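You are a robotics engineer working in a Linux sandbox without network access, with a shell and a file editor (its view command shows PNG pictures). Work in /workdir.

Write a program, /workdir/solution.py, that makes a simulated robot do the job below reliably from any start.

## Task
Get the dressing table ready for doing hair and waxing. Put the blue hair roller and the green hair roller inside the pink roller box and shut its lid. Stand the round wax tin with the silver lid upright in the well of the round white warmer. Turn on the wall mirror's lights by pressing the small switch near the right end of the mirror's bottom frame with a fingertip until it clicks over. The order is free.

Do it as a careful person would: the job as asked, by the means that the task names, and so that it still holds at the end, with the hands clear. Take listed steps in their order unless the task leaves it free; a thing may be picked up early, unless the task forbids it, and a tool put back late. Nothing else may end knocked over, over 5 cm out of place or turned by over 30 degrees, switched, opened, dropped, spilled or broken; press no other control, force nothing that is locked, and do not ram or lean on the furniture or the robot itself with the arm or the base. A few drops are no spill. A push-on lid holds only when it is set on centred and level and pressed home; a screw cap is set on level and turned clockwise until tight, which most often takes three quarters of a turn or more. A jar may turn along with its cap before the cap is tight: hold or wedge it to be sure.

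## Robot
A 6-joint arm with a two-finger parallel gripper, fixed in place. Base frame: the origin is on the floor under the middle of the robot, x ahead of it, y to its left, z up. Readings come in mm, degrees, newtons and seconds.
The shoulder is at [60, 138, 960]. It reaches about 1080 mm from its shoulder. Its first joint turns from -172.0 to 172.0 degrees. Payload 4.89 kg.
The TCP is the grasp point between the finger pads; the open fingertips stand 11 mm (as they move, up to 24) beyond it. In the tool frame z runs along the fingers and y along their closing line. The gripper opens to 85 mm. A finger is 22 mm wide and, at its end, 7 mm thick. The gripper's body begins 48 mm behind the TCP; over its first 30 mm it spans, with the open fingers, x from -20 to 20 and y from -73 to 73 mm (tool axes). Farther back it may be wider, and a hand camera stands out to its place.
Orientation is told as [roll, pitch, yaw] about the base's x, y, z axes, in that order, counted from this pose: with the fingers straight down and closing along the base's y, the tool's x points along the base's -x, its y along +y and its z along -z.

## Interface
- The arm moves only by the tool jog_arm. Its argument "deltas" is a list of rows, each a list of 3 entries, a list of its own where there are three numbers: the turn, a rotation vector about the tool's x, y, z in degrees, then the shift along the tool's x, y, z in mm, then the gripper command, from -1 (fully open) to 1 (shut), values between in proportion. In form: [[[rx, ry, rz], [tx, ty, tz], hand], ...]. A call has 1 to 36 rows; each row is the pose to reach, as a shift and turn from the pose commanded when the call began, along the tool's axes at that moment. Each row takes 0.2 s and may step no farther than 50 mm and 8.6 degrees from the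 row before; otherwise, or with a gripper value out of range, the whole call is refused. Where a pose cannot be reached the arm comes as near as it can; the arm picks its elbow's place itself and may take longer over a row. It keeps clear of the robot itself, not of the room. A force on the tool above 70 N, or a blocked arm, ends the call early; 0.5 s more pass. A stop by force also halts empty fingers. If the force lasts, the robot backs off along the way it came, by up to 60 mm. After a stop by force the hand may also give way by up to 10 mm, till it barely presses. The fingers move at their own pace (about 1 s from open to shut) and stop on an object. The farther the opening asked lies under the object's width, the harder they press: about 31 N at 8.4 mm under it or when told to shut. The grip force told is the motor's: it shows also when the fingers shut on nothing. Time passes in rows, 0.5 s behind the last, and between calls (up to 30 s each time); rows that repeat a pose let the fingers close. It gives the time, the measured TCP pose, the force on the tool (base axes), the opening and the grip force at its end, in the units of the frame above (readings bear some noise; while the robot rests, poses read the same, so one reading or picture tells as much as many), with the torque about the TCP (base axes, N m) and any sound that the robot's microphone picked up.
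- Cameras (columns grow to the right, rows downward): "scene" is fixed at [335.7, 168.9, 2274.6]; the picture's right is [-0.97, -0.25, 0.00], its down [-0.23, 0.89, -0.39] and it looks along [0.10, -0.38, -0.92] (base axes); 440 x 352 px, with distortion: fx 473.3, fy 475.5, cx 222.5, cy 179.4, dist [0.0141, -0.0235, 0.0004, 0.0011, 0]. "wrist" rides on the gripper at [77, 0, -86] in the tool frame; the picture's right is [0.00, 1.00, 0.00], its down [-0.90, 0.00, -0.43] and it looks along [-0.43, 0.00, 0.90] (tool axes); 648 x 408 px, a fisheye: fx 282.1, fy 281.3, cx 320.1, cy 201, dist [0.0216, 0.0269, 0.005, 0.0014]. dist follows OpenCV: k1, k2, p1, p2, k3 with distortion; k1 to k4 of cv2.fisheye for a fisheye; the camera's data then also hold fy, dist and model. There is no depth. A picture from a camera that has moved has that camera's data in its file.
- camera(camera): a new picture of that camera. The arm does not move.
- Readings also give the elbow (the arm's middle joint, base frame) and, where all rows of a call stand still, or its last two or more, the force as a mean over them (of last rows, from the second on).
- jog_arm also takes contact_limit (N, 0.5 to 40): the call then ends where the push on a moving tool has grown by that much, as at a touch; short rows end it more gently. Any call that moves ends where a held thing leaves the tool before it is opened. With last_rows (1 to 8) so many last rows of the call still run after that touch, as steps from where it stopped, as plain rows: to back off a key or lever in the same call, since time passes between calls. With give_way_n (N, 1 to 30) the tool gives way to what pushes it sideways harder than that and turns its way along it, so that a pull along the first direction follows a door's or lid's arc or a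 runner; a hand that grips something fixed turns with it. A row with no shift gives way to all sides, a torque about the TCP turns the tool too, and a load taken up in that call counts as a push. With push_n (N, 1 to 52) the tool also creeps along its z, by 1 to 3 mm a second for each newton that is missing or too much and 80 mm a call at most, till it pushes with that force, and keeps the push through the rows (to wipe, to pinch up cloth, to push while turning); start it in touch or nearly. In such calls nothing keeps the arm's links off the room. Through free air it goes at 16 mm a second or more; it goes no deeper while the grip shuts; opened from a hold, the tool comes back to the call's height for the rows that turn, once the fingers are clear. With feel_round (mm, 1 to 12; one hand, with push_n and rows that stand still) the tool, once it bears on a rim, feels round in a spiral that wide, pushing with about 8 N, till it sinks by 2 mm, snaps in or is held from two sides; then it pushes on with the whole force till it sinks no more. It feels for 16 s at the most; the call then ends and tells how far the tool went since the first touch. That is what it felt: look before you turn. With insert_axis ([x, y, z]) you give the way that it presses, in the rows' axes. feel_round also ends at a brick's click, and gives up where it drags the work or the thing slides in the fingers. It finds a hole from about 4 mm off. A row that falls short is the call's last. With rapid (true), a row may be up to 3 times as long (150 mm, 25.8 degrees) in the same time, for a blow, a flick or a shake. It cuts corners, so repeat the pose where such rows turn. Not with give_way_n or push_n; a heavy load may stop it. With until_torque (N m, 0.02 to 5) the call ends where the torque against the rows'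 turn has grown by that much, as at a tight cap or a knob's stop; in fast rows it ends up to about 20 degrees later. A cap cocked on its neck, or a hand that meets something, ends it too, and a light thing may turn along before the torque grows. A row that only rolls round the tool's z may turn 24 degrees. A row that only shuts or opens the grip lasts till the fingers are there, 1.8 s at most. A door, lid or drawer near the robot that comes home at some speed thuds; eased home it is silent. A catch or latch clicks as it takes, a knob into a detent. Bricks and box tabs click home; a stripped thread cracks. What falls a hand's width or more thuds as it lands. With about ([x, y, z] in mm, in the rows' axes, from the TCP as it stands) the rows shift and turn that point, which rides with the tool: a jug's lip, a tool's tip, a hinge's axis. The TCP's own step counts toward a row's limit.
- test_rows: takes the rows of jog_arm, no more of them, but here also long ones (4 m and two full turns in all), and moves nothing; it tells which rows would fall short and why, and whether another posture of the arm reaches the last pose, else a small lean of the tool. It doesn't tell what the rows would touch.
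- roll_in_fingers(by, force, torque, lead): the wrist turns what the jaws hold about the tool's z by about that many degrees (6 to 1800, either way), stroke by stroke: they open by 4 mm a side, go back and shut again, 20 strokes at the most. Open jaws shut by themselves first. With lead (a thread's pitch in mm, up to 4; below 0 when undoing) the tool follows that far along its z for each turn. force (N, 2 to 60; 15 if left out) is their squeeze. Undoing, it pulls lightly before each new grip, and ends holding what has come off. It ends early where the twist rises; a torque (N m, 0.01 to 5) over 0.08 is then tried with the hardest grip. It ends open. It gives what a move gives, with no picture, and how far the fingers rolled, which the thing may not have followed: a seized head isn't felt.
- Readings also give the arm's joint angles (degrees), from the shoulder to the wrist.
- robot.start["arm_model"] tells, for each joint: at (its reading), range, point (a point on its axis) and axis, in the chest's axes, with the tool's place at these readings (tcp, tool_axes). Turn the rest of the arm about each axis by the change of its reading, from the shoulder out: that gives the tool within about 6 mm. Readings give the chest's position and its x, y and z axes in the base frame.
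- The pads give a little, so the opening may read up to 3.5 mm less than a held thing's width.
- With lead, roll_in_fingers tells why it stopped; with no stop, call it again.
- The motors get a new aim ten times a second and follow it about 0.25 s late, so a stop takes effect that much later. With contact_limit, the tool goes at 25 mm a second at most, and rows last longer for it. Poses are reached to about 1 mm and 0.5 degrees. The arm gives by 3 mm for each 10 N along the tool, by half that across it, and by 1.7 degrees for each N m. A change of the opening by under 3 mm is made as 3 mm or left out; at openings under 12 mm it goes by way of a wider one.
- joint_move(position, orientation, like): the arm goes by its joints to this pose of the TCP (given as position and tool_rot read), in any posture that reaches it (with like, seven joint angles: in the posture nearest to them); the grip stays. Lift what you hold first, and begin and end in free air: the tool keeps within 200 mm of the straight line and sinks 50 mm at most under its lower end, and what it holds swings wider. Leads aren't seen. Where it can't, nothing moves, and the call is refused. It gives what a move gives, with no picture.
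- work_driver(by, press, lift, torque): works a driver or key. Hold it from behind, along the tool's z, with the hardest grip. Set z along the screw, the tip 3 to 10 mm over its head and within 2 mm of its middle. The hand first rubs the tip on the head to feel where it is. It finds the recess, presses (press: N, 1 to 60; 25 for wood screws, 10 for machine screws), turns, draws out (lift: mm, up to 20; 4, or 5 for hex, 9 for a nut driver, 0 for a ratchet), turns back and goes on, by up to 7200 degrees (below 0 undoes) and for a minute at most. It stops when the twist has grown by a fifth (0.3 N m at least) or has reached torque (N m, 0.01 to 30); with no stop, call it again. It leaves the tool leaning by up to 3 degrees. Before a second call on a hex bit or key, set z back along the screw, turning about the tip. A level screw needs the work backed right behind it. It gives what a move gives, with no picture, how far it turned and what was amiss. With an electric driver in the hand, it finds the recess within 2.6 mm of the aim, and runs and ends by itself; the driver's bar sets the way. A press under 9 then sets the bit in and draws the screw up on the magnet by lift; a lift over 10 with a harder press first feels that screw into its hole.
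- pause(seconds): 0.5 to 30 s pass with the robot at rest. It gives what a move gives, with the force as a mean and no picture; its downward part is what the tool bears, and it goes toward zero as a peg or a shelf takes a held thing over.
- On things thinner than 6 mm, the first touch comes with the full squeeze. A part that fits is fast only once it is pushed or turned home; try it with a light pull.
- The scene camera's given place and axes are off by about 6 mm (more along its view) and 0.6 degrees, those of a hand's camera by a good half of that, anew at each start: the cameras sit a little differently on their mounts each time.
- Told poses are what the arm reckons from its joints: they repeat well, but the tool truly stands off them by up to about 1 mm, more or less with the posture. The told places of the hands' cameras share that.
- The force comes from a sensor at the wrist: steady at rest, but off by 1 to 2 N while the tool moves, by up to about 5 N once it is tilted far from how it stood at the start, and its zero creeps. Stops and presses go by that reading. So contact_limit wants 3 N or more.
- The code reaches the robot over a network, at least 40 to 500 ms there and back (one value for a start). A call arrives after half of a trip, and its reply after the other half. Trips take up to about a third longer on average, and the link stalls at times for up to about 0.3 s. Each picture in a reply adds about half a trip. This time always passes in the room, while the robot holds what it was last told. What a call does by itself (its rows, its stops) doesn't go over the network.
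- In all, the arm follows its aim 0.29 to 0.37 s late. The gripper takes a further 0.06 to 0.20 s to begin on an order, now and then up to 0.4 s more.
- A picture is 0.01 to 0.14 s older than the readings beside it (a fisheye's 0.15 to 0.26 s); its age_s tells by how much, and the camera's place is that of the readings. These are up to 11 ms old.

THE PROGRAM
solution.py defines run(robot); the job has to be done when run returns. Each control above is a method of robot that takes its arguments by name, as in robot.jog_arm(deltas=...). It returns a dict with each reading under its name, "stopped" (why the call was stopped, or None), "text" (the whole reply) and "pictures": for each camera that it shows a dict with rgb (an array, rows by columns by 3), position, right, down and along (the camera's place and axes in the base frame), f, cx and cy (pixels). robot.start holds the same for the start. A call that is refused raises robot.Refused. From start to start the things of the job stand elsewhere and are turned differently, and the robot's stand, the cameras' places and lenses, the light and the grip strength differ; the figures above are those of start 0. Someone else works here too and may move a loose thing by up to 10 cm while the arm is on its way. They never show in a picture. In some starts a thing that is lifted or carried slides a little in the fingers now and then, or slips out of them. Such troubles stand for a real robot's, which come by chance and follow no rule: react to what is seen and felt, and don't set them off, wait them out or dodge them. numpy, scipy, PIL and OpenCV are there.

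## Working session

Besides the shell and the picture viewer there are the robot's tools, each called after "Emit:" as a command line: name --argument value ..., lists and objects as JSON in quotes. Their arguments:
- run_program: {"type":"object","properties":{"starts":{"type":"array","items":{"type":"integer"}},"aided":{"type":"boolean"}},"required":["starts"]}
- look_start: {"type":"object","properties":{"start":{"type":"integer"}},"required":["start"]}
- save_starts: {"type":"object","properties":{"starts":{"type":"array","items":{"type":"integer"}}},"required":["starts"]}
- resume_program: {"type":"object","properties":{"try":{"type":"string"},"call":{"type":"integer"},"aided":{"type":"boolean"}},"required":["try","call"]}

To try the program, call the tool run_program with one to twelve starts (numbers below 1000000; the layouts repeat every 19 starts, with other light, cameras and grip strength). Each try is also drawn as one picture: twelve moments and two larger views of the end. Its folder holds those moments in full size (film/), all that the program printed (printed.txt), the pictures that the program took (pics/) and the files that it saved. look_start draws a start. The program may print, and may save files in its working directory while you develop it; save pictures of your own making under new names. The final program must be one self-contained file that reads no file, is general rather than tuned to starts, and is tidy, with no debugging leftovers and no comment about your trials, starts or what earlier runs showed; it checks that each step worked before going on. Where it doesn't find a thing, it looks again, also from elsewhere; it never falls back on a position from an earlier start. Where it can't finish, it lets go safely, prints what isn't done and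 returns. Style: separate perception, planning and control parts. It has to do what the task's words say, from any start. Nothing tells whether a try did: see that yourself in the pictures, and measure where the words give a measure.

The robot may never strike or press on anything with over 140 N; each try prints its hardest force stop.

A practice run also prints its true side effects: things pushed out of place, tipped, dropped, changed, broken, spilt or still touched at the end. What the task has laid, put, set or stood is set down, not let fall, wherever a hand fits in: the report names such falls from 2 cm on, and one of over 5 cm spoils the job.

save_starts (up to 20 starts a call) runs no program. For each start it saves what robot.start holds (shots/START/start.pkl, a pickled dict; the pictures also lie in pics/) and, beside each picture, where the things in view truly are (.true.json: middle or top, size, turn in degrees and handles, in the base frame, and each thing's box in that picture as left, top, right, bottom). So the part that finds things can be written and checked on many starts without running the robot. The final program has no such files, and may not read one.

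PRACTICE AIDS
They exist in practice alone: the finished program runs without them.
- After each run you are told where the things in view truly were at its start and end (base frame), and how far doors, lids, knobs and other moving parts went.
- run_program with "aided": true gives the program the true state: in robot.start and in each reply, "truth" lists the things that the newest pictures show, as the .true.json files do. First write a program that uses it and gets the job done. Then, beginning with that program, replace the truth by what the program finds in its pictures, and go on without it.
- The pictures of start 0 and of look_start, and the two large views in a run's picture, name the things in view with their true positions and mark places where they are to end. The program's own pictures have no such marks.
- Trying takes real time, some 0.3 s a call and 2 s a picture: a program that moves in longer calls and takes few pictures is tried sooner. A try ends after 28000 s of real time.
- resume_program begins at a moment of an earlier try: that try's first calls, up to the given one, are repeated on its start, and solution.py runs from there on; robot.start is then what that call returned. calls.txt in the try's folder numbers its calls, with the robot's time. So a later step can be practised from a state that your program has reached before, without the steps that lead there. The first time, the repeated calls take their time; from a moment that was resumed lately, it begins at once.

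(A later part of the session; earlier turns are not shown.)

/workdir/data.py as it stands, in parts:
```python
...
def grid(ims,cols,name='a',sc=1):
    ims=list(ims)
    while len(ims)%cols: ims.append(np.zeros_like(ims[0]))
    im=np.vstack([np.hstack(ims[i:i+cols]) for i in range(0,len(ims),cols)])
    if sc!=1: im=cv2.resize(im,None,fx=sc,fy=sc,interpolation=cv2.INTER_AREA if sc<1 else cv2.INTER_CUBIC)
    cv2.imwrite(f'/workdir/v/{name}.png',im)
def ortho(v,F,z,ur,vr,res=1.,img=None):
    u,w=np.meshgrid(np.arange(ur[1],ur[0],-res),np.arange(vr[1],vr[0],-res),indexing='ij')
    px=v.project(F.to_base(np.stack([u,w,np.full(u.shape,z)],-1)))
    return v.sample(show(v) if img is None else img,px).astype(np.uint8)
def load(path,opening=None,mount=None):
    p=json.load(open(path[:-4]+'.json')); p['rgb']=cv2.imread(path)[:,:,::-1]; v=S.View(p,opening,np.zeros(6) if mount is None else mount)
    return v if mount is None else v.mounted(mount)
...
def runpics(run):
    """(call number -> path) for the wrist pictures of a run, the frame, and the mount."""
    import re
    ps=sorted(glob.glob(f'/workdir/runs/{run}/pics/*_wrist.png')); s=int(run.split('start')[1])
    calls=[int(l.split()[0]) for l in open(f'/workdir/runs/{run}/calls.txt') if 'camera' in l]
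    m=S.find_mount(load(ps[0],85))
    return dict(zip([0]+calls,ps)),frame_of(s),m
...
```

Emit:
run_program --starts '[84,85,86,87,88,89,90,91,92,93,94,95]'

```text
start 84: the program ran to its end; ended at 201 s after 87 calls; force stops 0; side effects: none; picture: runs/024_start84/film.png
truly, at the start (base frame, mm): hair roller middle [650.0, 134.0, 811.0], turned 88.0 degrees; roller box top [797.0, -104.0, 827.0], turned -135.0 degrees; hair roller middle [705.0, -13.0, 811.0], turned 46.0 degrees; roller box lid middle [873.0, -180.0, 903.0], turned to 100.0 degrees (shut 0.0, open 100.0); honey wax tin middle [559.0, -49.0, 816.0], turned -135.0 degrees; wax warmer well top [658.0, -262.0, 815.0], turned -135.0 degrees; honey wax tin lid middle [559.0, -49.0, 848.0], turned -135.0 degrees
truly, at the end (base frame, mm): hair roller middle [801.0, -65.0, 860.0], turned 92.0 degrees; hair roller middle [748.0, -117.0, 860.0], turned 66.0 degrees; roller box lid middle [795.0, -102.0, 882.0], turned to -0.0 degrees (shut 0.0, open 100.0); honey wax tin middle [660.0, -262.0, 851.0], turned -80.0 degrees; honey wax tin lid middle [660.0, -262.0, 883.0], turned -80.0 degrees; roller box switch middle [682.0, -70.0, 805.0], turned to 0.0 degrees (shut 0.0, open 40.0); wax warmer dial middle [599.0, -203.0, 820.0], turned to 0.0 degrees (shut 0.0, open 180.0); hair roller middle [813.0, -120.0, 860.0], turned -135.0 degrees; press-on nail stand middle [453.0, -127.0, 789.0], turned -55.0 degrees; hot roller box middle [785.0, -92.0, 812.0], turned -135.0 degrees; hair roller middle [856.0, -78.0, 860.0], turned -135.0 degrees; wax warmer middle [658.0, -262.0, 822.0], turned -135.0 degrees; curling clamp middle [439.0, -291.0, 822.0], turned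 to -0.0 degrees (shut 0.0, open 18.0); hot roller box cord middle [894.0, -177.0, 835.0]; curling iron middle [444.0, -295.0, 797.0], turned -135.0 degrees; hot roller box plug middle [933.0, -240.0, 897.0], turned -135.0 degrees
truly, parts that move: roller box lid turns from 0 (shut) to 100 (open) degrees: 100 at the start, -0 to 100 on the way, -0 at the end; wax warmer dial turns from 0 (shut) to 180 (open) degrees: 0 at the start, 0 to 0 on the way, 0 at the end; curling clamp turns from 0 (shut) to 18 (open) degrees: -0 at the start, -0 to -0 on the way, -0 at the end; roller box switch turns from 0 (shut) to 40 (open) degrees: 0 at the start, 0 to 0 on the way, 0 at the end; wide dresser drawer slides from 0 (shut) to 336 (open) mm: 0 at the start, 0 to 0 on the way, 0 at the end; lower right linen door turns from 0 (shut) to 100 (open) degrees: 0 at the start, 0 to 0 on the way, 0 at the end; curling iron key slides from 0 (shut) to 3 (open) mm: -0 at the start, -0 to -0 on the way, -0 at the end; mirror light switch turns from 0 (shut) to 40 (open) degrees: -0 at the start, -0 to 39.9 on the way, 39.9 at the end
wax tin: stopped in row 8: the held thing left the tool; the commanded pose is now the measured one
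All done.

start 85: the program ran to its end; ended at 147 s after 73 calls; force stops 0; side effects: none; picture: runs/024_start85/film.png
truly, at the start (base frame, mm): hair roller middle [439.0, 508.0, 811.0], turned -79.0 degrees; roller box top [587.0, 440.0, 827.0], turned -90.0 degrees; hair roller middle [435.0, 387.0, 811.0], turned -176.0 degrees; roller box lid middle [695.0, 440.0, 903.0], turned to 100.0 degrees (shut 0.0, open 100.0); honey wax tin middle [380.0, 310.0, 816.0], turned -90.0 degrees; wax warmer well top [600.0, 230.0, 815.0], turned -90.0 degrees; mirror light switch middle [762.0, -187.0, 1110.0], turned to -0.0 degrees (shut 0.0, open 40.0)
truly, at the end (base frame, mm): hair roller middle [562.0, 468.0, 860.0], turned -119.0 degrees; roller box top [587.0, 440.0, 827.0], turned -90.0 degrees; hair roller middle [569.0, 396.0, 860.0], turned 163.0 degrees; roller box lid middle [585.0, 440.0, 882.0], turned to -0.0 degrees (shut 0.0, open 100.0); honey wax tin middle [603.0, 227.0, 851.0], turned -135.0 degrees; mirror light switch middle [762.0, -193.0, 1110.0], turned to 39.9 degrees (shut 0.0, open 40.0); honey wax tin lid middle [603.0, 227.0, 883.0], turned -135.0 degrees; roller box switch middle [482.0, 383.0, 805.0], turned to 0.0 degrees (shut 0.0, open 40.0); wax warmer dial middle [518.0, 230.0, 820.0], turned to 0.0 degrees (shut 0.0, open 180.0); hair roller middle [610.0, 440.0, 860.0], turned -90.0 degrees; press-on nail stand middle [360.0, 180.0, 789.0], turned -10.0 degrees; hot roller box middle [570.0, 440.0, 812.0], turned -90.0 degrees; wax warmer middle [600.0, 230.0, 822.0], turned -90.0 degrees; hair roller middle [610.0, 500.0, 860.0], turned -90.0 degrees; curling clamp middle [466.0, 55.0,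 822.0], turned to -0.0 degrees (shut 0.0, open 18.0); curling iron middle [472.0, 55.0, 797.0], turned -90.0 degrees
truly, parts that move: roller box lid turns from 0 (shut) to 100 (open) degrees: 100 at the start, -0 to 100 on the way, -0 at the end; mirror light switch turns from 0 (shut) to 40 (open) degrees: -0 at the start, -0 to 39.9 on the way, 39.9 at the end; roller box switch turns from 0 (shut) to 40 (open) degrees: 0 at the start, 0 to 0 on the way, 0 at the end; wax warmer dial turns from 0 (shut) to 180 (open) degrees: 0 at the start, 0 to 0 on the way, 0 at the end; curling clamp turns from 0 (shut) to 18 (open) degrees: -0 at the start, -0 to -0 on the way, -0 at the end; wide dresser drawer slides from 0 (shut) to 336 (open) mm: 0 at the start, 0 to 0 on the way, 0 at the end; curling iron key slides from 0 (shut) to 3 (open) mm: -0 at the start, -0 to -0 on the way, -0 at the end; nail lamp key slides from 0 (shut) to 3 (open) mm: -0 at the start, -0 to -0 on the way, -0 at the end
All done.

start 86: the program ran to its end; ended at 168 s after 73 calls; force stops 0; side effects: none; picture: runs/024_start86/film.png
truly, at the start (base frame, mm): hair roller middle [640.0, 84.0, 811.0], turned -40.0 degrees; roller box top [761.0, -139.0, 827.0], turned -135.0 degrees; hair roller middle [559.0, 31.0, 811.0], turned -167.0 degrees; roller box lid middle [838.0, -216.0, 903.0], turned to 100.0 degrees (shut 0.0, open 100.0); honey wax tin middle [523.0, -85.0, 816.0], turned -135.0 degrees; wax warmer well top [622.0, -297.0, 815.0], turned -135.0 degrees; mirror light switch middle [442.0, -706.0, 1110.0], turned to -0.0 degrees (shut 0.0, open 40.0); honey wax tin lid middle [523.0, -85.0, 848.0], turned -135.0 degrees
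truly, at the end (base frame, mm): hair roller middle [763.0, -102.0, 860.0], turned -81.0 degrees; roller box top [761.0, -139.0, 827.0], turned -135.0 degrees; hair roller middle [717.0, -157.0, 860.0], turned -166.0 degrees; roller box lid middle [760.0, -137.0, 882.0], turned to -0.0 degrees (shut 0.0, open 100.0); honey wax tin middle [623.0, -299.0, 851.0], turned -180.0 degrees; mirror light switch middle [437.0, -710.0, 1110.0], turned to 39.9 degrees (shut 0.0, open 40.0); honey wax tin lid middle [623.0, -299.0, 883.0], turned -180.0 degrees; roller box switch middle [647.0, -105.0, 805.0], turned to 0.0 degrees (shut 0.0, open 40.0); wax warmer dial middle [564.0, -239.0, 820.0], turned to 0.0 degrees (shut 0.0, open 180.0); hair roller middle [778.0, -155.0, 860.0], turned -135.0 degrees; press-on nail stand middle [417.0, -163.0, 789.0], turned -55.0 degrees; hot roller box middle [750.0, -127.0, 812.0], turned -135.0 degrees; hair roller middle [820.0, -113.0, 860.0], turned -135.0 degrees; wax warmer middle [623.0, -297.0, 822.0], turned -135.0 degrees; curling clamp middle [404.0, -326.0, 822.0], turned to -0.0 degrees (shut 0.0, open 18.0); curling iron middle [408.0, -330.0, 797.0], turned -135.0 degrees
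truly, parts that move: roller box lid turns from 0 (shut) to 100 (open) degrees: 100 at the start, -0 to 100 on the way, -0 at the end; mirror light switch turns from 0 (shut) to 40 (open) degrees: -0 at the start, -0 to 39.9 on the way, 39.9 at the end; wax warmer dial turns from 0 (shut) to 180 (open) degrees: 0 at the start, 0 to 0 on the way, 0 at the end; curling clamp turns from 0 (shut) to 18 (open) degrees: -0 at the start, -0 to -0 on the way, -0 at the end; roller box switch turns from 0 (shut) to 40 (open) degrees: 0 at the start, 0 to 0 on the way, 0 at the end; wide dresser drawer slides from 0 (shut) to 336 (open) mm: 0 at the start, 0 to 0 on the way, 0 at the end; lower right linen door turns from 0 (shut) to 100 (open) degrees: 0 at the start, 0 to 0 on the way, 0 at the end; curling iron key slides from 0 (shut) to 3 (open) mm: -0 at the start, -0 to -0 on the way, -0 at the end
All done.

start 87: the program ran to its end; ended at 173 s after 73 calls; force stops 0; side effects: none; picture: runs/024_start87/film.png
truly, at the start (base frame, mm): hair roller middle [590.0, -38.0, 811.0], turned 74.0 degrees; roller box top [761.0, -139.0, 827.0], turned -135.0 degrees; hair roller middle [604.0, 31.0, 811.0], turned -150.0 degrees; roller box lid middle [838.0, -216.0, 903.0], turned to 100.0 degrees (shut 0.0, open 100.0); honey wax tin middle [523.0, -85.0, 816.0], turned -135.0 degrees; wax warmer well top [622.0, -297.0, 815.0], turned -135.0 degrees; mirror light switch middle [442.0, -706.0, 1110.0], turned to -0.0 degrees (shut 0.0, open 40.0)
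truly, at the end (base frame, mm): hair roller middle [766.0, -103.0, 860.0], turned 2.0 degrees; hair roller middle [709.0, -156.0, 860.0], turned -150.0 degrees; roller box lid middle [760.0, -138.0, 882.0], turned to -0.0 degrees (shut 0.0, open 100.0); honey wax tin middle [621.0, -298.0, 851.0], turned -175.0 degrees; mirror light switch middle [437.0, -710.0, 1110.0], turned to 39.9 degrees (shut 0.0, open 40.0); honey wax tin lid middle [621.0, -298.0, 883.0], turned -175.0 degrees; roller box switch middle [647.0, -105.0, 805.0], turned to 0.0 degrees (shut 0.0, open 40.0); wax warmer dial middle [564.0, -239.0, 820.0], turned to 0.0 degrees (shut 0.0, open 180.0); hair roller middle [778.0, -156.0, 860.0], turned -135.0 degrees; press-on nail stand middle [417.0, -163.0, 789.0], turned -55.0 degrees; hot roller box middle [750.0, -127.0, 812.0], turned -135.0 degrees; wax warmer middle [622.0, -297.0, 822.0], turned -135.0 degrees; curling clamp middle [404.0, -326.0, 822.0], turned to -0.0 degrees (shut 0.0, open 18.0); curling iron middle [408.0, -330.0, 797.0], turned -135.0 degrees; hot roller box cord middle [859.0, -212.0, 835.0]; curling iron key middle [492.0, -414.0, 815.0], slid to -0.0 (shut 0.0, open 3.0)
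truly, parts that move: roller box lid turns from 0 (shut) to 100 (open) degrees: 100 at the start, -0 to 100 on the way, -0 at the end; mirror light switch turns from 0 (shut) to 40 (open) degrees: -0 at the start, -0 to 39.9 on the way, 39.9 at the end; roller box switch turns from 0 (shut) to 40 (open) degrees: 0 at the start, 0 to 0 on the way, 0 at the end; wax warmer dial turns from 0 (shut) to 180 (open) degrees: 0 at the start, 0 to 0 on the way, 0 at the end; curling clamp turns from 0 (shut) to 18 (open) degrees: -0 at the start, -0 to -0 on the way, -0 at the end; wide dresser drawer slides from 0 (shut) to 336 (open) mm: 0 at the start, 0 to 0 on the way, 0 at the end; curling iron key slides from 0 (shut) to 3 (open) mm: -0 at the start, -0 to -0 on the way, -0 at the end; nail lamp key slides from 0 (shut) to 3 (open) mm: -0 at the start, -0 to -0 on the way, -0 at the end
All done.

start 88: the program ran to its end; ended at 162 s after 87 calls; force stops 0; side effects: none; picture: runs/024_start88/film.png
truly, at the start (base frame, mm): hair roller middle [650.0, 12.0, 811.0], turned 29.0 degrees; roller box top [797.0, -104.0, 827.0], turned -135.0 degrees; hair roller middle [521.0, 13.0, 811.0], turned -147.0 degrees; roller box lid middle [873.0, -180.0, 903.0], turned to 100.0 degrees (shut 0.0, open 100.0); honey wax tin middle [559.0, -49.0, 816.0], turned -135.0 degrees; wax warmer well top [658.0, -262.0, 815.0], turned -135.0 degrees; mirror light switch middle [477.0, -671.0, 1110.0], turned to -0.0 degrees (shut 0.0, open 40.0)
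truly, at the end (base frame, mm): hair roller middle [801.0, -66.0, 860.0], turned 40.0 degrees; hair roller middle [754.0, -121.0, 860.0], turned -135.0 degrees; roller box lid middle [795.0, -102.0, 882.0], turned to -0.0 degrees (shut 0.0, open 100.0); honey wax tin middle [655.0, -262.0, 851.0], turned -84.0 degrees; honey wax tin lid middle [655.0, -262.0, 883.0], turned -84.0 degrees; roller box switch middle [682.0, -70.0, 805.0], turned to 0.0 degrees (shut 0.0, open 40.0); wax warmer dial middle [599.0, -203.0, 820.0], turned to 0.0 degrees (shut 0.0, open 180.0); hair roller middle [813.0, -120.0, 860.0], turned -135.0 degrees; press-on nail stand middle [453.0, -127.0, 789.0], turned -55.0 degrees; hot roller box middle [785.0, -92.0, 812.0], turned -135.0 degrees; hair roller middle [856.0, -78.0, 860.0], turned -135.0 degrees; wax warmer middle [658.0, -262.0, 822.0], turned -135.0 degrees; curling clamp middle [439.0, -291.0, 822.0], turned to -0.0 degrees (shut 0.0, open 18.0); hot roller box cord middle [894.0, -177.0, 835.0]; curling iron middle [444.0, -295.0, 797.0], turned -135.0 degrees; hot roller box plug middle [933.0, -240.0, 897.0], turned -135.0 degrees
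truly, parts that move: roller box lid turns from 0 (shut) to 100 (open) degrees: 100 at the start, -0 to 100 on the way, -0 at the end; mirror light switch turns from 0 (shut) to 40 (open) degrees: -0 at the start, -0 to 39.9 on the way, 39.9 at the end; wax warmer dial turns from 0 (shut) to 180 (open) degrees: 0 at the start, 0 to 0 on the way, 0 at the end; curling clamp turns from 0 (shut) to 18 (open) degrees: -0 at the start, -0 to -0 on the way, -0 at the end; roller box switch turns from 0 (shut) to 40 (open) degrees: 0 at the start, 0 to 0 on the way, 0 at the end; wide dresser drawer slides from 0 (shut) to 336 (open) mm: 0 at the start, 0 to 0 on the way, 0 at the end; curling iron key slides from 0 (shut) to 3 (open) mm: -0 at the start, -0 to -0 on the way, -0 at the end; nail lamp key slides from 0 (shut) to 3 (open) mm: -0 at the start, -0 to -0 on the way, -0 at the end
wax tin: stopped in row 6: the held thing left the tool; the commanded pose is now the measured one
All done.

start 89: the program ran to its end; ended at 186 s after 86 calls; force stops 0; side effects: none; picture: runs/024_start89/film.png
truly, at the start (base frame, mm): hair roller middle [307.0, 559.0, 811.0], turned 19.0 degrees; roller box top [587.0, 490.0, 827.0], turned -90.0 degrees; hair roller middle [455.0, 510.0, 811.0], turned -26.0 degrees; roller box lid middle [695.0, 490.0, 903.0], turned to 100.0 degrees (shut 0.0, open 100.0); honey wax tin middle [380.0, 360.0, 816.0], turned -90.0 degrees; wax warmer well top [600.0, 280.0, 815.0], turned -90.0 degrees; mirror light switch middle [762.0, -137.0, 1110.0], turned to -0.0 degrees (shut 0.0, open 40.0)
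truly, at the end (base frame, mm): hair roller middle [563.0, 518.0, 860.0], turned -19.0 degrees; roller box top [587.0, 490.0, 827.0], turned -90.0 degrees; hair roller middle [563.0, 440.0, 860.0], turned -26.0 degrees; roller box lid middle [585.0, 490.0, 882.0], turned to -0.0 degrees (shut 0.0, open 100.0); honey wax tin middle [601.0, 280.0, 851.0], turned -135.0 degrees; mirror light switch middle [762.0, -143.0, 1110.0], turned to 39.9 degrees (shut 0.0, open 40.0); honey wax tin lid middle [601.0, 280.0, 883.0], turned -135.0 degrees; roller box switch middle [482.0, 433.0, 805.0], turned to 0.0 degrees (shut 0.0, open 40.0); wax warmer dial middle [518.0, 280.0, 820.0], turned to 0.0 degrees (shut 0.0, open 180.0); hair roller middle [610.0, 490.0, 860.0], turned -90.0 degrees; press-on nail stand middle [360.0, 230.0, 789.0], turned -10.0 degrees; hot roller box middle [570.0, 490.0, 812.0], turned -90.0 degrees; wax warmer middle [600.0, 280.0, 822.0], turned -90.0 degrees; hair roller middle [610.0, 550.0, 860.0], turned -90.0 degrees; curling clamp middle [466.0, 105.0, 822.0], turned to -0.0 degrees (shut 0.0, open 18.0); curling iron middle [472.0, 105.0, 797.0], turned -90.0 degrees
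truly, parts that move: roller box lid turns from 0 (shut) to 100 (open) degrees: 100 at the start, -0 to 100 on the way, -0 at the end; mirror light switch turns from 0 (shut) to 40 (open) degrees: -0 at the start, -0 to 39.9 on the way, 39.9 at the end; wax warmer dial turns from 0 (shut) to 180 (open) degrees: 0 at the start, 0 to 0 on the way, 0 at the end; roller box switch turns from 0 (shut) to 40 (open) degrees: 0 at the start, 0 to 0 on the way, 0 at the end; curling clamp turns from 0 (shut) to 18 (open) degrees: -0 at the start, -0 to -0 on the way, -0 at the end; wide dresser drawer slides from 0 (shut) to 336 (open) mm: 0 at the start, 0 to 0 on the way, 0 at the end; lower right linen door turns from 0 (shut) to 100 (open) degrees: 0 at the start, 0 to 0 on the way, 0 at the end; curling iron key slides from 0 (shut) to 3 (open) mm: -0 at the start, -0 to -0 on the way, -0 at the end
wax tin: stopped in row 5: the held thing left the tool; the commanded pose is now the measured one
All done.

start 90: the program ran to its end; ended at 159 s after 73 calls; force stops 0; side effects: none; picture: runs/024_start90/film.png
truly, at the start (base frame, mm): hair roller middle [432.0, 620.0, 811.0], turned 39.0 degrees; roller box top [587.0, 540.0, 827.0], turned -90.0 degrees; hair roller middle [412.0, 515.0, 811.0], turned 89.0 degrees; roller box lid middle [695.0, 540.0, 903.0], turned to 100.0 degrees (shut 0.0, open 100.0); honey wax tin middle [380.0, 410.0, 816.0], turned -90.0 degrees; wax warmer well top [600.0, 330.0, 815.0], turned -90.0 degrees; mirror light switch middle [762.0, -87.0, 1110.0], turned to -0.0 degrees (shut 0.0, open 40.0); curling clamp middle [466.0, 155.0, 822.0], turned to -0.0 degrees (shut 0.0, open 18.0)
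truly, at the end (base frame, mm): hair roller middle [563.0, 568.0, 860.0], turned -20.0 degrees; roller box top [587.0, 540.0, 827.0], turned -90.0 degrees; hair roller middle [568.0, 497.0, 860.0], turned 62.0 degrees; roller box lid middle [585.0, 540.0, 882.0], turned to -0.0 degrees (shut 0.0, open 100.0); honey wax tin middle [602.0, 329.0, 851.0], turned -131.0 degrees; mirror light switch middle [762.0, -93.0, 1110.0], turned to 39.9 degrees (shut 0.0, open 40.0); honey wax tin lid middle [602.0, 329.0, 883.0], turned -131.0 degrees; roller box switch middle [482.0, 483.0, 805.0], turned to 0.0 degrees (shut 0.0, open 40.0); wax warmer dial middle [518.0, 330.0, 820.0], turned to 0.0 degrees (shut 0.0, open 180.0); hair roller middle [610.0, 540.0, 860.0], turned -90.0 degrees; hair roller middle [610.0, 600.0, 860.0], turned -90.0 degrees; hot roller box middle [570.0, 540.0, 812.0], turned -90.0 degrees; wax warmer middle [600.0, 330.0, 822.0], turned -90.0 degrees; press-on nail stand middle [360.0, 280.0, 789.0], turned -10.0 degrees; curling clamp middle [466.0, 155.0, 822.0], turned to -0.0 degrees (shut 0.0, open 18.0); hot roller box cord middle [707.0, 557.0, 835.0]
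truly, parts that move: roller box lid turns from 0 (shut) to 100 (open) degrees: 100 at the start, -0 to 100 on the way, -0 at the end; mirror light switch turns from 0 (shut) to 40 (open) degrees: -0 at the start, -0 to 39.9 on the way, 39.9 at the end; curling clamp turns from 0 (shut) to 18 (open) degrees: -0 at the start, -0 to -0 on the way, -0 at the end; roller box switch turns from 0 (shut) to 40 (open) degrees: 0 at the start, 0 to 0 on the way, 0 at the end; wax warmer dial turns from 0 (shut) to 180 (open) degrees: 0 at the start, 0 to 0 on the way, 0 at the end; wide dresser drawer slides from 0 (shut) to 336 (open) mm: 0 at the start, 0 to 0 on the way, 0 at the end; curling iron key slides from 0 (shut) to 3 (open) mm: -0 at the start, -0 to -0 on the way, -0 at the end; nail lamp key slides from 0 (shut) to 3 (open) mm: -0 at the start, -0 to -0 on the way, -0 at the end
All done.

start 91: the program ran to its end; ended at 183 s after 86 calls; force stops 0; side effects: none; picture: runs/024_start91/film.png
truly, at the start (base frame, mm): hair roller middle [544.0, 36.0, 811.0], turned 30.0 degrees; roller box top [797.0, -103.0, 827.0], turned -135.0 degrees; hair roller middle [609.0, 25.0, 811.0], turned 7.0 degrees; roller box lid middle [873.0, -180.0, 903.0], turned to 100.0 degrees (shut 0.0, open 100.0); honey wax tin middle [559.0, -49.0, 816.0], turned -135.0 degrees; wax warmer well top [658.0, -262.0, 815.0], turned -135.0 degrees; mirror light switch middle [477.0, -671.0, 1110.0], turned to -0.0 degrees (shut 0.0, open 40.0)
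truly, at the end (base frame, mm): hair roller middle [799.0, -67.0, 860.0], turned 41.0 degrees; roller box top [797.0, -103.0, 827.0], turned -135.0 degrees; hair roller middle [751.0, -122.0, 860.0], turned 58.0 degrees; roller box lid middle [795.0, -102.0, 882.0], turned to -0.0 degrees (shut 0.0, open 100.0); honey wax tin middle [657.0, -264.0, 851.0], turned -179.0 degrees; mirror light switch middle [473.0, -675.0, 1110.0], turned to 39.9 degrees (shut 0.0, open 40.0); honey wax tin lid middle [657.0, -264.0, 883.0], turned -179.0 degrees; roller box switch middle [682.0, -69.0, 805.0], turned to 0.0 degrees (shut 0.0, open 40.0); wax warmer dial middle [599.0, -203.0, 820.0], turned to 0.0 degrees (shut 0.0, open 180.0); hair roller middle [813.0, -120.0, 860.0], turned -135.0 degrees; press-on nail stand middle [453.0, -127.0, 789.0], turned -55.0 degrees; hot roller box middle [785.0, -92.0, 812.0], turned -135.0 degrees; wax warmer middle [657.0, -262.0, 822.0], turned -135.0 degrees; curling clamp middle [439.0, -291.0, 822.0], turned to -0.0 degrees (shut 0.0, open 18.0); curling iron middle [444.0, -295.0, 797.0], turned -135.0 degrees; hot roller box cord middle [894.0, -177.0, 835.0]
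truly, parts that move: roller box lid turns from 0 (shut) to 100 (open) degrees: 100 at the start, -0 to 100 on the way, -0 at the end; mirror light switch turns from 0 (shut) to 40 (open) degrees: -0 at the start, -0 to 39.9 on the way, 39.9 at the end; wax warmer dial turns from 0 (shut) to 180 (open) degrees: 0 at the start, 0 to 0 on the way, 0 at the end; curling clamp turns from 0 (shut) to 18 (open) degrees: -0 at the start, -0 to -0 on the way, -0 at the end; roller box switch turns from 0 (shut) to 40 (open) degrees: 0 at the start, 0 to 0 on the way, 0 at the end; wide dresser drawer slides from 0 (shut) to 336 (open) mm: 0 at the start, 0 to 0 on the way, 0 at the end; curling iron key slides from 0 (shut) to 3 (open) mm: -0 at the start, -0 to -0 on the way, -0 at the end; nail lamp key slides from 0 (shut) to 3 (open) mm: -0 at the start, -0 to -0 on the way, -0 at the end
wax tin: stopped in row 6: the held thing left the tool; the commanded pose is now the measured one
All done.

start 92: the program ran to its end; ended at 150 s after 74 calls; force stops 0; side effects: none; picture: runs/024_start92/film.png
truly, at the start (base frame, mm): hair roller middle [719.0, -39.0, 811.0], turned 116.0 degrees; roller box top [832.0, -139.0, 827.0], turned -135.0 degrees; hair roller middle [698.0, 28.0, 811.0], turned 48.0 degrees; roller box lid middle [909.0, -216.0, 903.0], turned to 100.0 degrees (shut 0.0, open 100.0); honey wax tin middle [594.0, -85.0, 816.0], turned -135.0 degrees; wax warmer well top [693.0, -297.0, 815.0], turned -135.0 degrees
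truly, at the end (base frame, mm): hair roller middle [837.0, -101.0, 860.0], turned 117.0 degrees; roller box top [832.0, -139.0, 827.0], turned -135.0 degrees; hair roller middle [781.0, -156.0, 860.0], turned 48.0 degrees; roller box lid middle [831.0, -138.0, 882.0], turned to -0.0 degrees (shut 0.0, open 100.0); honey wax tin middle [693.0, -298.0, 851.0], turned -180.0 degrees; honey wax tin lid middle [693.0, -298.0, 883.0], turned -180.0 degrees; roller box switch middle [717.0, -105.0, 805.0], turned to 0.0 degrees (shut 0.0, open 40.0); wax warmer dial middle [635.0, -239.0, 820.0], turned to 0.0 degrees (shut 0.0, open 180.0); hair roller middle [849.0, -156.0, 860.0], turned -135.0 degrees; hair roller middle [891.0, -113.0, 860.0], turned -135.0 degrees; hot roller box middle [820.0, -127.0, 812.0], turned -135.0 degrees; wax warmer middle [693.0, -297.0, 822.0], turned -135.0 degrees; press-on nail stand middle [488.0, -163.0, 789.0], turned -55.0 degrees; curling clamp middle [475.0, -326.0, 822.0], turned to -0.0 degrees (shut 0.0, open 18.0); hot roller box cord middle [929.0, -212.0, 835.0]; curling iron middle [479.0, -330.0, 797.0], turned -135.0 degrees
truly, parts that move: roller box lid turns from 0 (shut) to 100 (open) degrees: 100 at the start, -0 to 100 on the way, -0 at the end; wax warmer dial turns from 0 (shut) to 180 (open) degrees: 0 at the start, 0 to 0 on the way, 0 at the end; curling clamp turns from 0 (shut) to 18 (open) degrees: -0 at the start, -0 to -0 on the way, -0 at the end; roller box switch turns from 0 (shut) to 40 (open) degrees: 0 at the start, 0 to 0 on the way, 0 at the end; wide dresser drawer slides from 0 (shut) to 336 (open) mm: 0 at the start, 0 to 0 on the way, 0 at the end; curling iron key slides from 0 (shut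) to 3 (open) mm: -0 at the start, -0 to -0 on the way, -0 at the end; mirror light switch turns from 0 (shut) to 40 (open) degrees: -0 at the start, -0 to 39.9 on the way, 39.9 at the end; nail lamp key slides from 0 (shut) to 3 (open) mm: -0 at the start, -0 to -0 on the way, -0 at the end
All done.

start 93: the program ran to its end; ended at 149 s after 74 calls; force stops 0; side effects: none; picture: runs/024_start93/film.png
truly, at the start (base frame, mm): hair roller middle [738.0, 88.0, 811.0], turned 2.0 degrees; roller box top [797.0, -103.0, 827.0], turned -135.0 degrees; hair roller middle [452.0, -29.0, 811.0], turned 38.0 degrees; roller box lid middle [873.0, -180.0, 903.0], turned to 100.0 degrees (shut 0.0, open 100.0); honey wax tin middle [559.0, -49.0, 816.0], turned -135.0 degrees; wax warmer well top [658.0, -262.0, 815.0], turned -135.0 degrees; mirror light switch middle [477.0, -671.0, 1110.0], turned to -0.0 degrees (shut 0.0, open 40.0)
truly, at the end (base frame, mm): hair roller middle [800.0, -65.0, 860.0], turned -79.0 degrees; roller box top [797.0, -103.0, 827.0], turned -135.0 degrees; hair roller middle [747.0, -120.0, 860.0], turned 40.0 degrees; roller box lid middle [795.0, -102.0, 882.0], turned to -0.0 degrees (shut 0.0, open 100.0); honey wax tin middle [658.0, -264.0, 851.0], turned -180.0 degrees; mirror light switch middle [473.0, -675.0, 1110.0], turned to 39.9 degrees (shut 0.0, open 40.0); honey wax tin lid middle [658.0, -264.0, 883.0], turned -180.0 degrees; roller box switch middle [682.0, -69.0, 805.0], turned to 0.0 degrees (shut 0.0, open 40.0); wax warmer dial middle [599.0, -203.0, 820.0], turned to 0.0 degrees (shut 0.0, open 180.0); hair roller middle [813.0, -120.0, 860.0], turned -135.0 degrees;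 hair roller middle [856.0, -78.0, 860.0], turned -135.0 degrees; hot roller box middle [785.0, -92.0, 812.0], turned -135.0 degrees; wax warmer middle [658.0, -262.0, 822.0], turned -135.0 degrees; press-on nail stand middle [453.0, -127.0, 789.0], turned -55.0 degrees; curling clamp middle [439.0, -291.0, 822.0], turned to -0.0 degrees (shut 0.0, open 18.0); hot roller box cord middle [894.0, -177.0, 835.0]
truly, parts that move: roller box lid turns from 0 (shut) to 100 (open) degrees: 100 at the start, -0 to 100 on the way, -0 at the end; mirror light switch turns from 0 (shut) to 40 (open) degrees: -0 at the start, -0 to 39.9 on the way, 39.9 at the end; wax warmer dial turns from 0 (shut) to 180 (open) degrees: 0 at the start, 0 to 0 on the way, 0 at the end; curling clamp turns from 0 (shut) to 18 (open) degrees: -0 at the start, -0 to -0 on the way, -0 at the end; roller box switch turns from 0 (shut) to 40 (open) degrees: 0 at the start, 0 to 0 on the way, 0 at the end; lower right linen door turns from 0 (shut) to 100 (open) degrees: 0 at the start, 0 to 0 on the way, 0 at the end; wide dresser drawer slides from 0 (shut) to 336 (open) mm: 0 at the start, 0 to 0 on the way, 0 at the end; curling iron key slides from 0 (shut) to 3 (open) mm: -0 at the start, -0 to -0 on the way, -0 at the end
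All done.

start 94: the program ran to its end; ended at 190 s after 86 calls; force stops 0; side effects: none; picture: runs/024_start94/film.png
truly, at the start (base frame, mm): hair roller middle [407.0, 394.0, 811.0], turned -176.0 degrees; roller box top [587.0, 440.0, 827.0], turned -90.0 degrees; hair roller middle [318.0, 511.0, 811.0], turned 104.0 degrees; roller box lid middle [695.0, 440.0, 903.0], turned to 100.0 degrees (shut 0.0, open 100.0); honey wax tin middle [380.0, 310.0, 816.0], turned -90.0 degrees; wax warmer well top [600.0, 230.0, 815.0], turned -90.0 degrees; honey wax tin lid middle [380.0, 310.0, 848.0], turned -90.0 degrees
truly, at the end (base frame, mm): hair roller middle [564.0, 467.0, 860.0], turned 144.0 degrees; roller box top [587.0, 440.0, 827.0], turned -90.0 degrees; hair roller middle [564.0, 407.0, 860.0], turned 109.0 degrees; roller box lid middle [585.0, 440.0, 882.0], turned to -0.0 degrees (shut 0.0, open 100.0); honey wax tin middle [600.0, 230.0, 851.0], turned -159.0 degrees; honey wax tin lid middle [600.0, 230.0, 883.0], turned -159.0 degrees; roller box switch middle [482.0, 383.0, 805.0], turned to 0.0 degrees (shut 0.0, open 40.0); wax warmer dial middle [518.0, 230.0, 820.0], turned to 0.0 degrees (shut 0.0, open 180.0); hair roller middle [610.0, 440.0, 860.0], turned -90.0 degrees; press-on nail stand middle [358.0, 173.0, 789.0], turned -18.0 degrees; wax warmer middle [600.0, 230.0, 822.0], turned -90.0 degrees; hot roller box middle [570.0, 440.0, 812.0], turned -90.0 degrees; hair roller middle [610.0, 500.0, 860.0], turned -90.0 degrees; curling clamp middle [466.0, 55.0, 822.0], turned to -0.0 degrees (shut 0.0, open 18.0); curling iron middle [472.0, 55.0, 797.0], turned -90.0 degrees; hot roller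 box cord middle [707.0, 457.0, 835.0]
truly, parts that move: roller box lid turns from 0 (shut) to 100 (open) degrees: 100 at the start, -0 to 100 on the way, -0 at the end; wax warmer dial turns from 0 (shut) to 180 (open) degrees: 0 at the start, 0 to 0 on the way, 0 at the end; curling clamp turns from 0 (shut) to 18 (open) degrees: -0 at the start, -0 to -0 on the way, -0 at the end; roller box switch turns from 0 (shut) to 40 (open) degrees: 0 at the start, 0 to 0 on the way, 0 at the end; wide dresser drawer slides from 0 (shut) to 336 (open) mm: 0 at the start, 0 to 0 on the way, 0 at the end; lower right linen door turns from 0 (shut) to 100 (open) degrees: 0 at the start, 0 to 0 on the way, 0 at the end; curling iron key slides from 0 (shut) to 3 (open) mm: -0 at the start, -0 to -0 on the way, -0 at the end; mirror light switch turns from 0 (shut) to 40 (open) degrees: -0 at the start, -0 to 39.9 on the way, 39.9 at the end
wax tin: stopped in row 9: the held thing left the tool; the commanded pose is now the measured one
All done.

start 95: the program ran to its end; ended at 151 s after 74 calls; force stops 0; side effects: none; picture: runs/024_start95/film.png
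truly, at the start (base frame, mm): hair roller middle [627.0, -21.0, 811.0], turned -131.0 degrees; roller box top [761.0, -139.0, 827.0], turned -135.0 degrees; hair roller middle [730.0, 28.0, 811.0], turned -155.0 degrees; roller box lid middle [838.0, -216.0, 903.0], turned to 100.0 degrees (shut 0.0, open 100.0); honey wax tin middle [523.0, -85.0, 816.0], turned -135.0 degrees; wax warmer well top [622.0, -297.0, 815.0], turned -135.0 degrees; mirror light switch middle [442.0, -706.0, 1110.0], turned to -0.0 degrees (shut 0.0, open 40.0); nail lamp key middle [241.0, -658.0, 872.0], slid to -0.0 (shut 0.0, open 3.0); hair dryer middle [216.0, -449.0, 820.0], turned -135.0 degrees; nail lamp middle [305.0, -644.0, 825.0], turned -135.0 degrees; curling clamp middle [404.0, -326.0, 822.0], turned to -0.0 degrees (shut 0.0, open 18.0)
truly, at the end (base frame, mm): hair roller middle [765.0, -102.0, 860.0], turned -132.0 degrees; roller box top [761.0, -139.0, 827.0], turned -135.0 degrees; hair roller middle [723.0, -144.0, 860.0], turned 170.0 degrees; roller box lid middle [760.0, -137.0, 882.0], turned to -0.0 degrees (shut 0.0, open 100.0); honey wax tin middle [624.0, -297.0, 851.0], turned -90.0 degrees; mirror light switch middle [437.0, -710.0, 1110.0], turned to 39.9 degrees (shut 0.0, open 40.0); honey wax tin lid middle [624.0, -297.0, 883.0], turned -90.0 degrees; roller box switch middle [647.0, -105.0, 805.0], turned to 0.0 degrees (shut 0.0, open 40.0); wax warmer dial middle [564.0, -239.0, 820.0], turned to 0.0 degrees (shut 0.0, open 180.0); hair roller middle [778.0, -155.0, 860.0], turned -135.0 degrees; press-on nail stand middle [417.0, -163.0, 789.0], turned -55.0 degrees; hot roller box middle [750.0, -127.0, 812.0], turned -135.0 degrees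; wax warmer middle [622.0, -297.0, 822.0], turned -135.0 degrees; curling clamp middle [404.0, -326.0, 822.0], turned to -0.0 degrees (shut 0.0, open 18.0); curling iron middle [408.0, -330.0, 797.0], turned -135.0 degrees; hot roller box cord middle [859.0, -212.0, 835.0]
truly, parts that move: roller box lid turns from 0 (shut) to 100 (open) degrees: 100 at the start, -0 to 100 on the way, -0 at the end; mirror light switch turns from 0 (shut) to 40 (open) degrees: -0 at the start, -0 to 39.9 on the way, 39.9 at the end; nail lamp key slides from 0 (shut) to 3 (open) mm: -0 at the start, -0 to -0 on the way, -0 at the end; curling clamp turns from 0 (shut) to 18 (open) degrees: -0 at the start, -0 to -0 on the way, -0 at the end; wax warmer dial turns from 0 (shut) to 180 (open) degrees: 0 at the start, 0 to 0 on the way, 0 at the end; roller box switch turns from 0 (shut) to 40 (open) degrees: 0 at the start, 0 to 0 on the way, 0 at the end; wide dresser drawer slides from 0 (shut) to 336 (open) mm: 0 at the start, 0 to 0 on the way, 0 at the end; lower right linen door turns from 0 (shut) to 100 (open) degrees: 0 at the start, 0 to 0 on the way, 0 at the end
All done.
```

View /workdir/runs/024_start94/film.png

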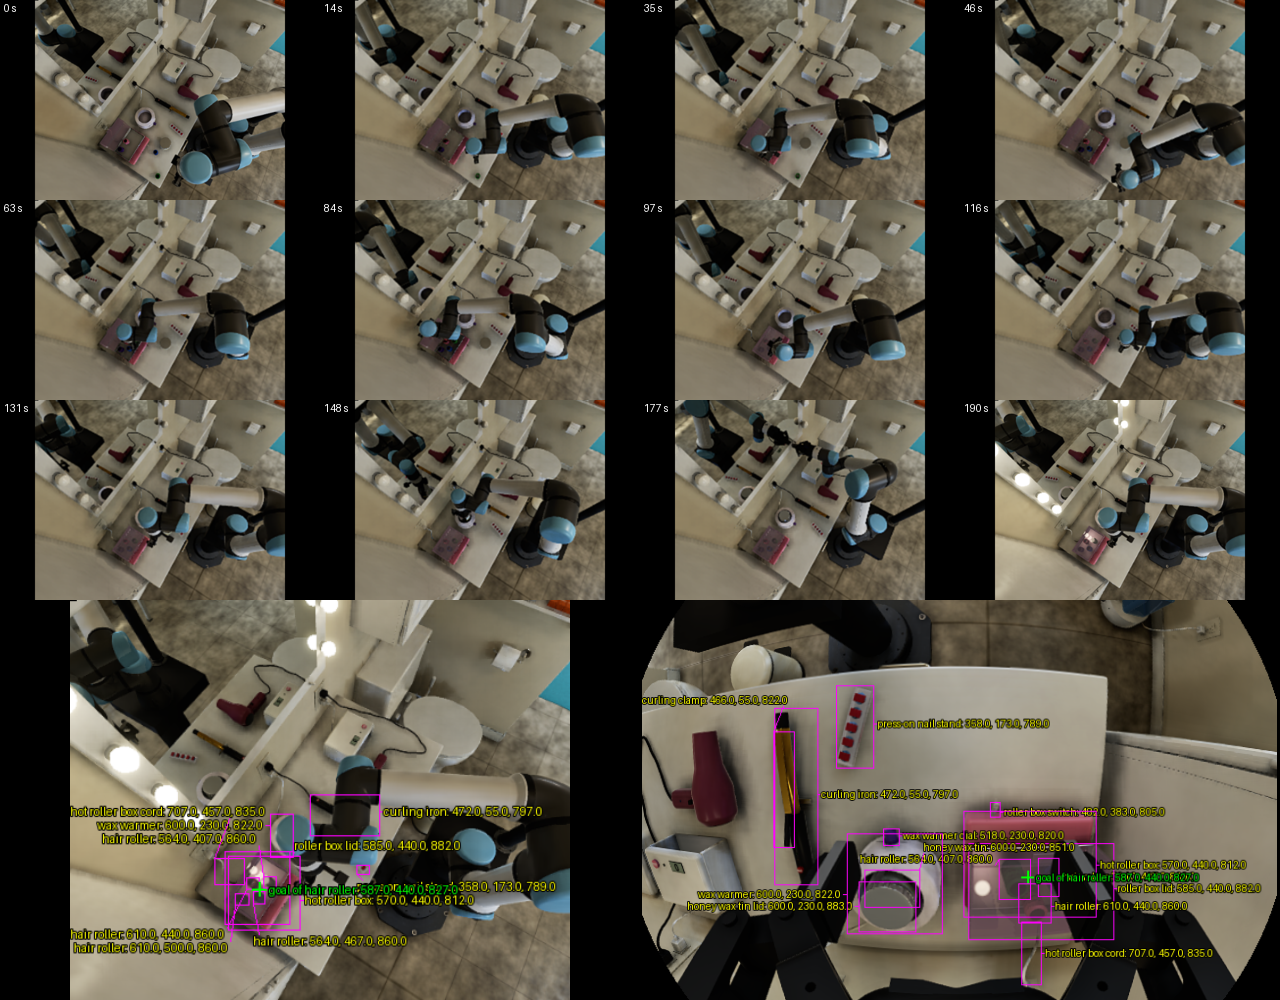

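```bash
cd /workdir && cp solution.py final_candidate3.py && for s in 84 88 89 91 94; do echo == $s; cat runs/024_start$s/printed.txt; done; sed -n 38,66p runs/024_start94/calls.txt | cut -c1-170; ls runs/024_start94/pics | tr '\n' ' '; ls runs/024_start94/film
```

```text
== 84
wax tin: stopped in row 8: the held thing left the tool; the commanded pose is now the measured one
All done.
== 88
wax tin: stopped in row 6: the held thing left the tool; the commanded pose is now the measured one
All done.
== 89
wax tin: stopped in row 5: the held thing left the tool; the commanded pose is now the measured one
All done.
== 91
wax tin: stopped in row 6: the held thing left the tool; the commanded pose is now the measured one
All done.
== 94
wax tin: stopped in row 9: the held thing left the tool; the commanded pose is now the measured one
All done.
38 97.1 s jog_arm
39 98.9 s jog_arm
40 101.0 s jog_arm
41 101.3 s camera
42 103.9 s jog_arm
43 104.2 s camera
44 106.5 s jog_arm
45 106.8 s camera
46 110.3 s jog_arm
47 110.6 s camera
48 113.8 s jog_arm
49 116.3 s jog_arm
50 117.9 s jog_arm
51 119.6 s jog_arm
52 122.3 s jog_arm
53 124.2 s jog_arm
54 126.2 s jog_arm
55 128.3 s jog_arm
56 128.6 s camera
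57 130.8 s jog_arm
58 131.1 s camera
59 134.7 s jog_arm
60 134.9 s camera
61 138.5 s jog_arm
62 141.0 s jog_arm
63 142.6 s jog_arm
64 144.3 s jog_arm
65 148.1 s jog_arm
66 148.4 s camera
000_scene.json 000_scene.png 000_wrist.json 000_wrist.png 002_wrist.json 002_wrist.png 005_wrist.json 005_wrist.png 008_wrist.json 008_wrist.png 016_wrist.json 016_wrist.png 024_wrist.json 024_wrist.png 027_wrist.json 027_wrist.png 035_wrist.json 035_wrist.png 043_wrist.json 043_wrist.png 055_wrist.json 055_wrist.png 058_wrist.json 058_wrist.png 060_wrist.json 060_wrist.png 063_wrist.json 063_wrist.png 074_wrist.json 074_wrist.png 077_wrist.json 077_wrist.png 079_wrist.json 079_wrist.png 087_wrist.json 087_wrist.png 094_wrist.json 094_wrist.png 097_wrist.json 097_wrist.png 099_wrist.json 099_wrist.png 101_wrist.json 101_wrist.png 109_wrist.json 109_wrist.png 00_0s.png
01_14s.png
02_35s.png
03_46s.png
04_63s.png
05_84s.png
06_97s.png
07_116s.png
08_131s.png
09_148s.png
10_177s.png
11_190s.png
```

```bash
cd /workdir && export OMP_NUM_THREADS=1 && cat > t42.py <<'E'
from data import *
run='024_start94'; P,F,m=runpics(run); print(list(P))
ims=[]
for k in (43,45,47,56,58,60,66):
    if k not in P: continue
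    v=load(P[k],85,m); im=np.ascontiguousarray(ortho(v,F,790,(-320,100),(-380,60),1.1))
    cv2.putText(im,str(k),(5,22),0,0.8,(0,0,255),2); ims.append(im)
grid(ims,4)
E
python3 t42.py
```

```text
[0, 2, 4, 6, 12, 18, 20, 26, 32, 41, 43, 45, 47, 56, 58, 60, 66, 72, 74, 76, 78, 85]
```

View /workdir/v/a.png

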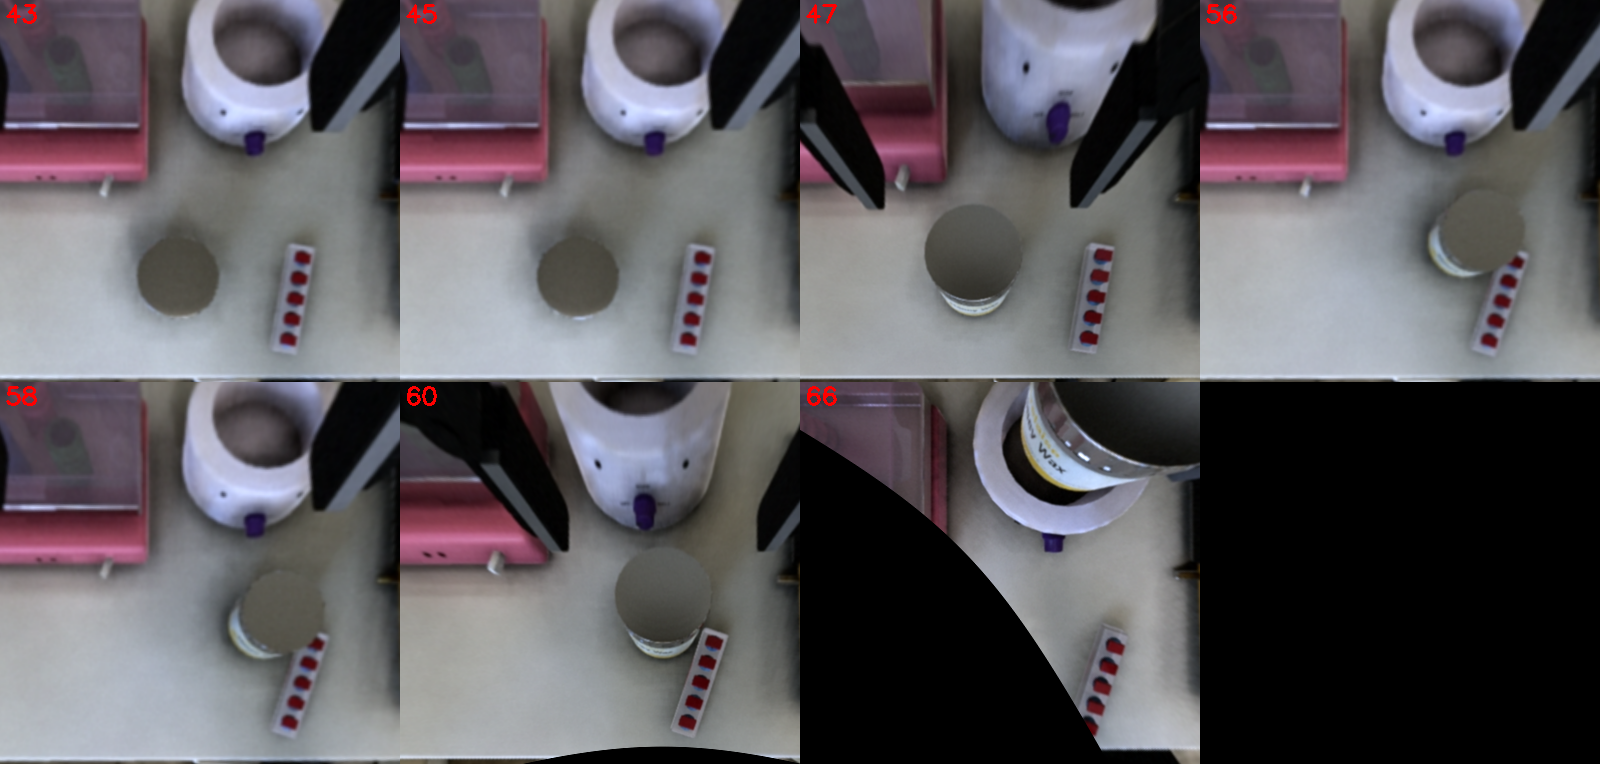

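```bash
cd /workdir && export OMP_NUM_THREADS=1 && cat > t43.py <<'E'
from data import *
ims=[]
for s in (84,88,89,91):
    P,F,m=runpics(f'024_start{s}'); k=[k for k in P if k>52][0]
    v=load(P[k],85,m); im=np.ascontiguousarray(ortho(v,F,790,(-320,100),(-380,60),1.3))
    cv2.putText(im,f'{s} c{k}',(5,22),0,0.7,(0,0,255),2); ims.append(im)
grid(ims,4)
E
python3 t43.py; cmp solution.py final_candidate3.py && wc -l solution.py; grep -n -i -E "open\(|truth|pickle|json|imwrite|debug|trial[s ]|start [0-9]|TODO" solution.py; grep -n "print(" solution.py
```

```text
1751 solution.py
442:        return np.r_[np.sign(edge) * np.sqrt(np.log1p((edge / scale) ** 2)), (trial - guess) / spread]
1730:                print(f"{what}: {setback}")
1734:                print(f"letting go: {setback}")
1741:        print("Not done: rollers, lid, wax tin and mirror lights.")
1751:    print("Not done: " + ", ".join(left) + "." if left else "All done.")
```

View /workdir/v/a.png

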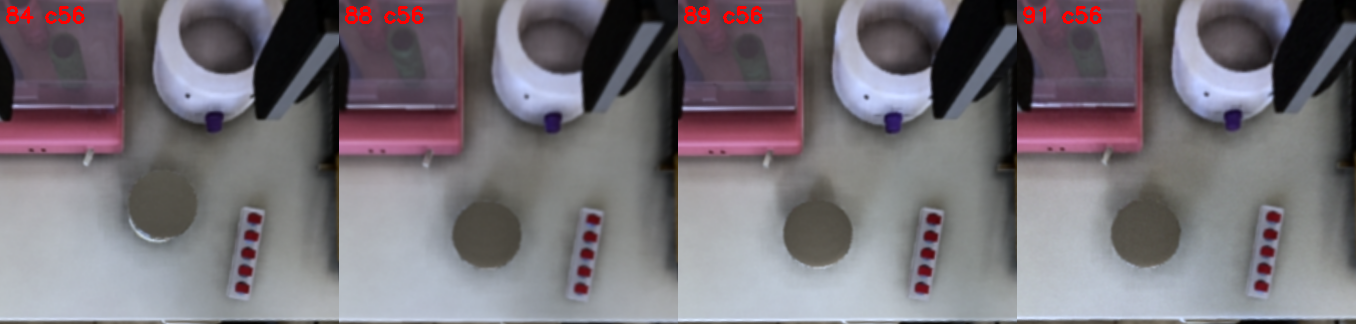

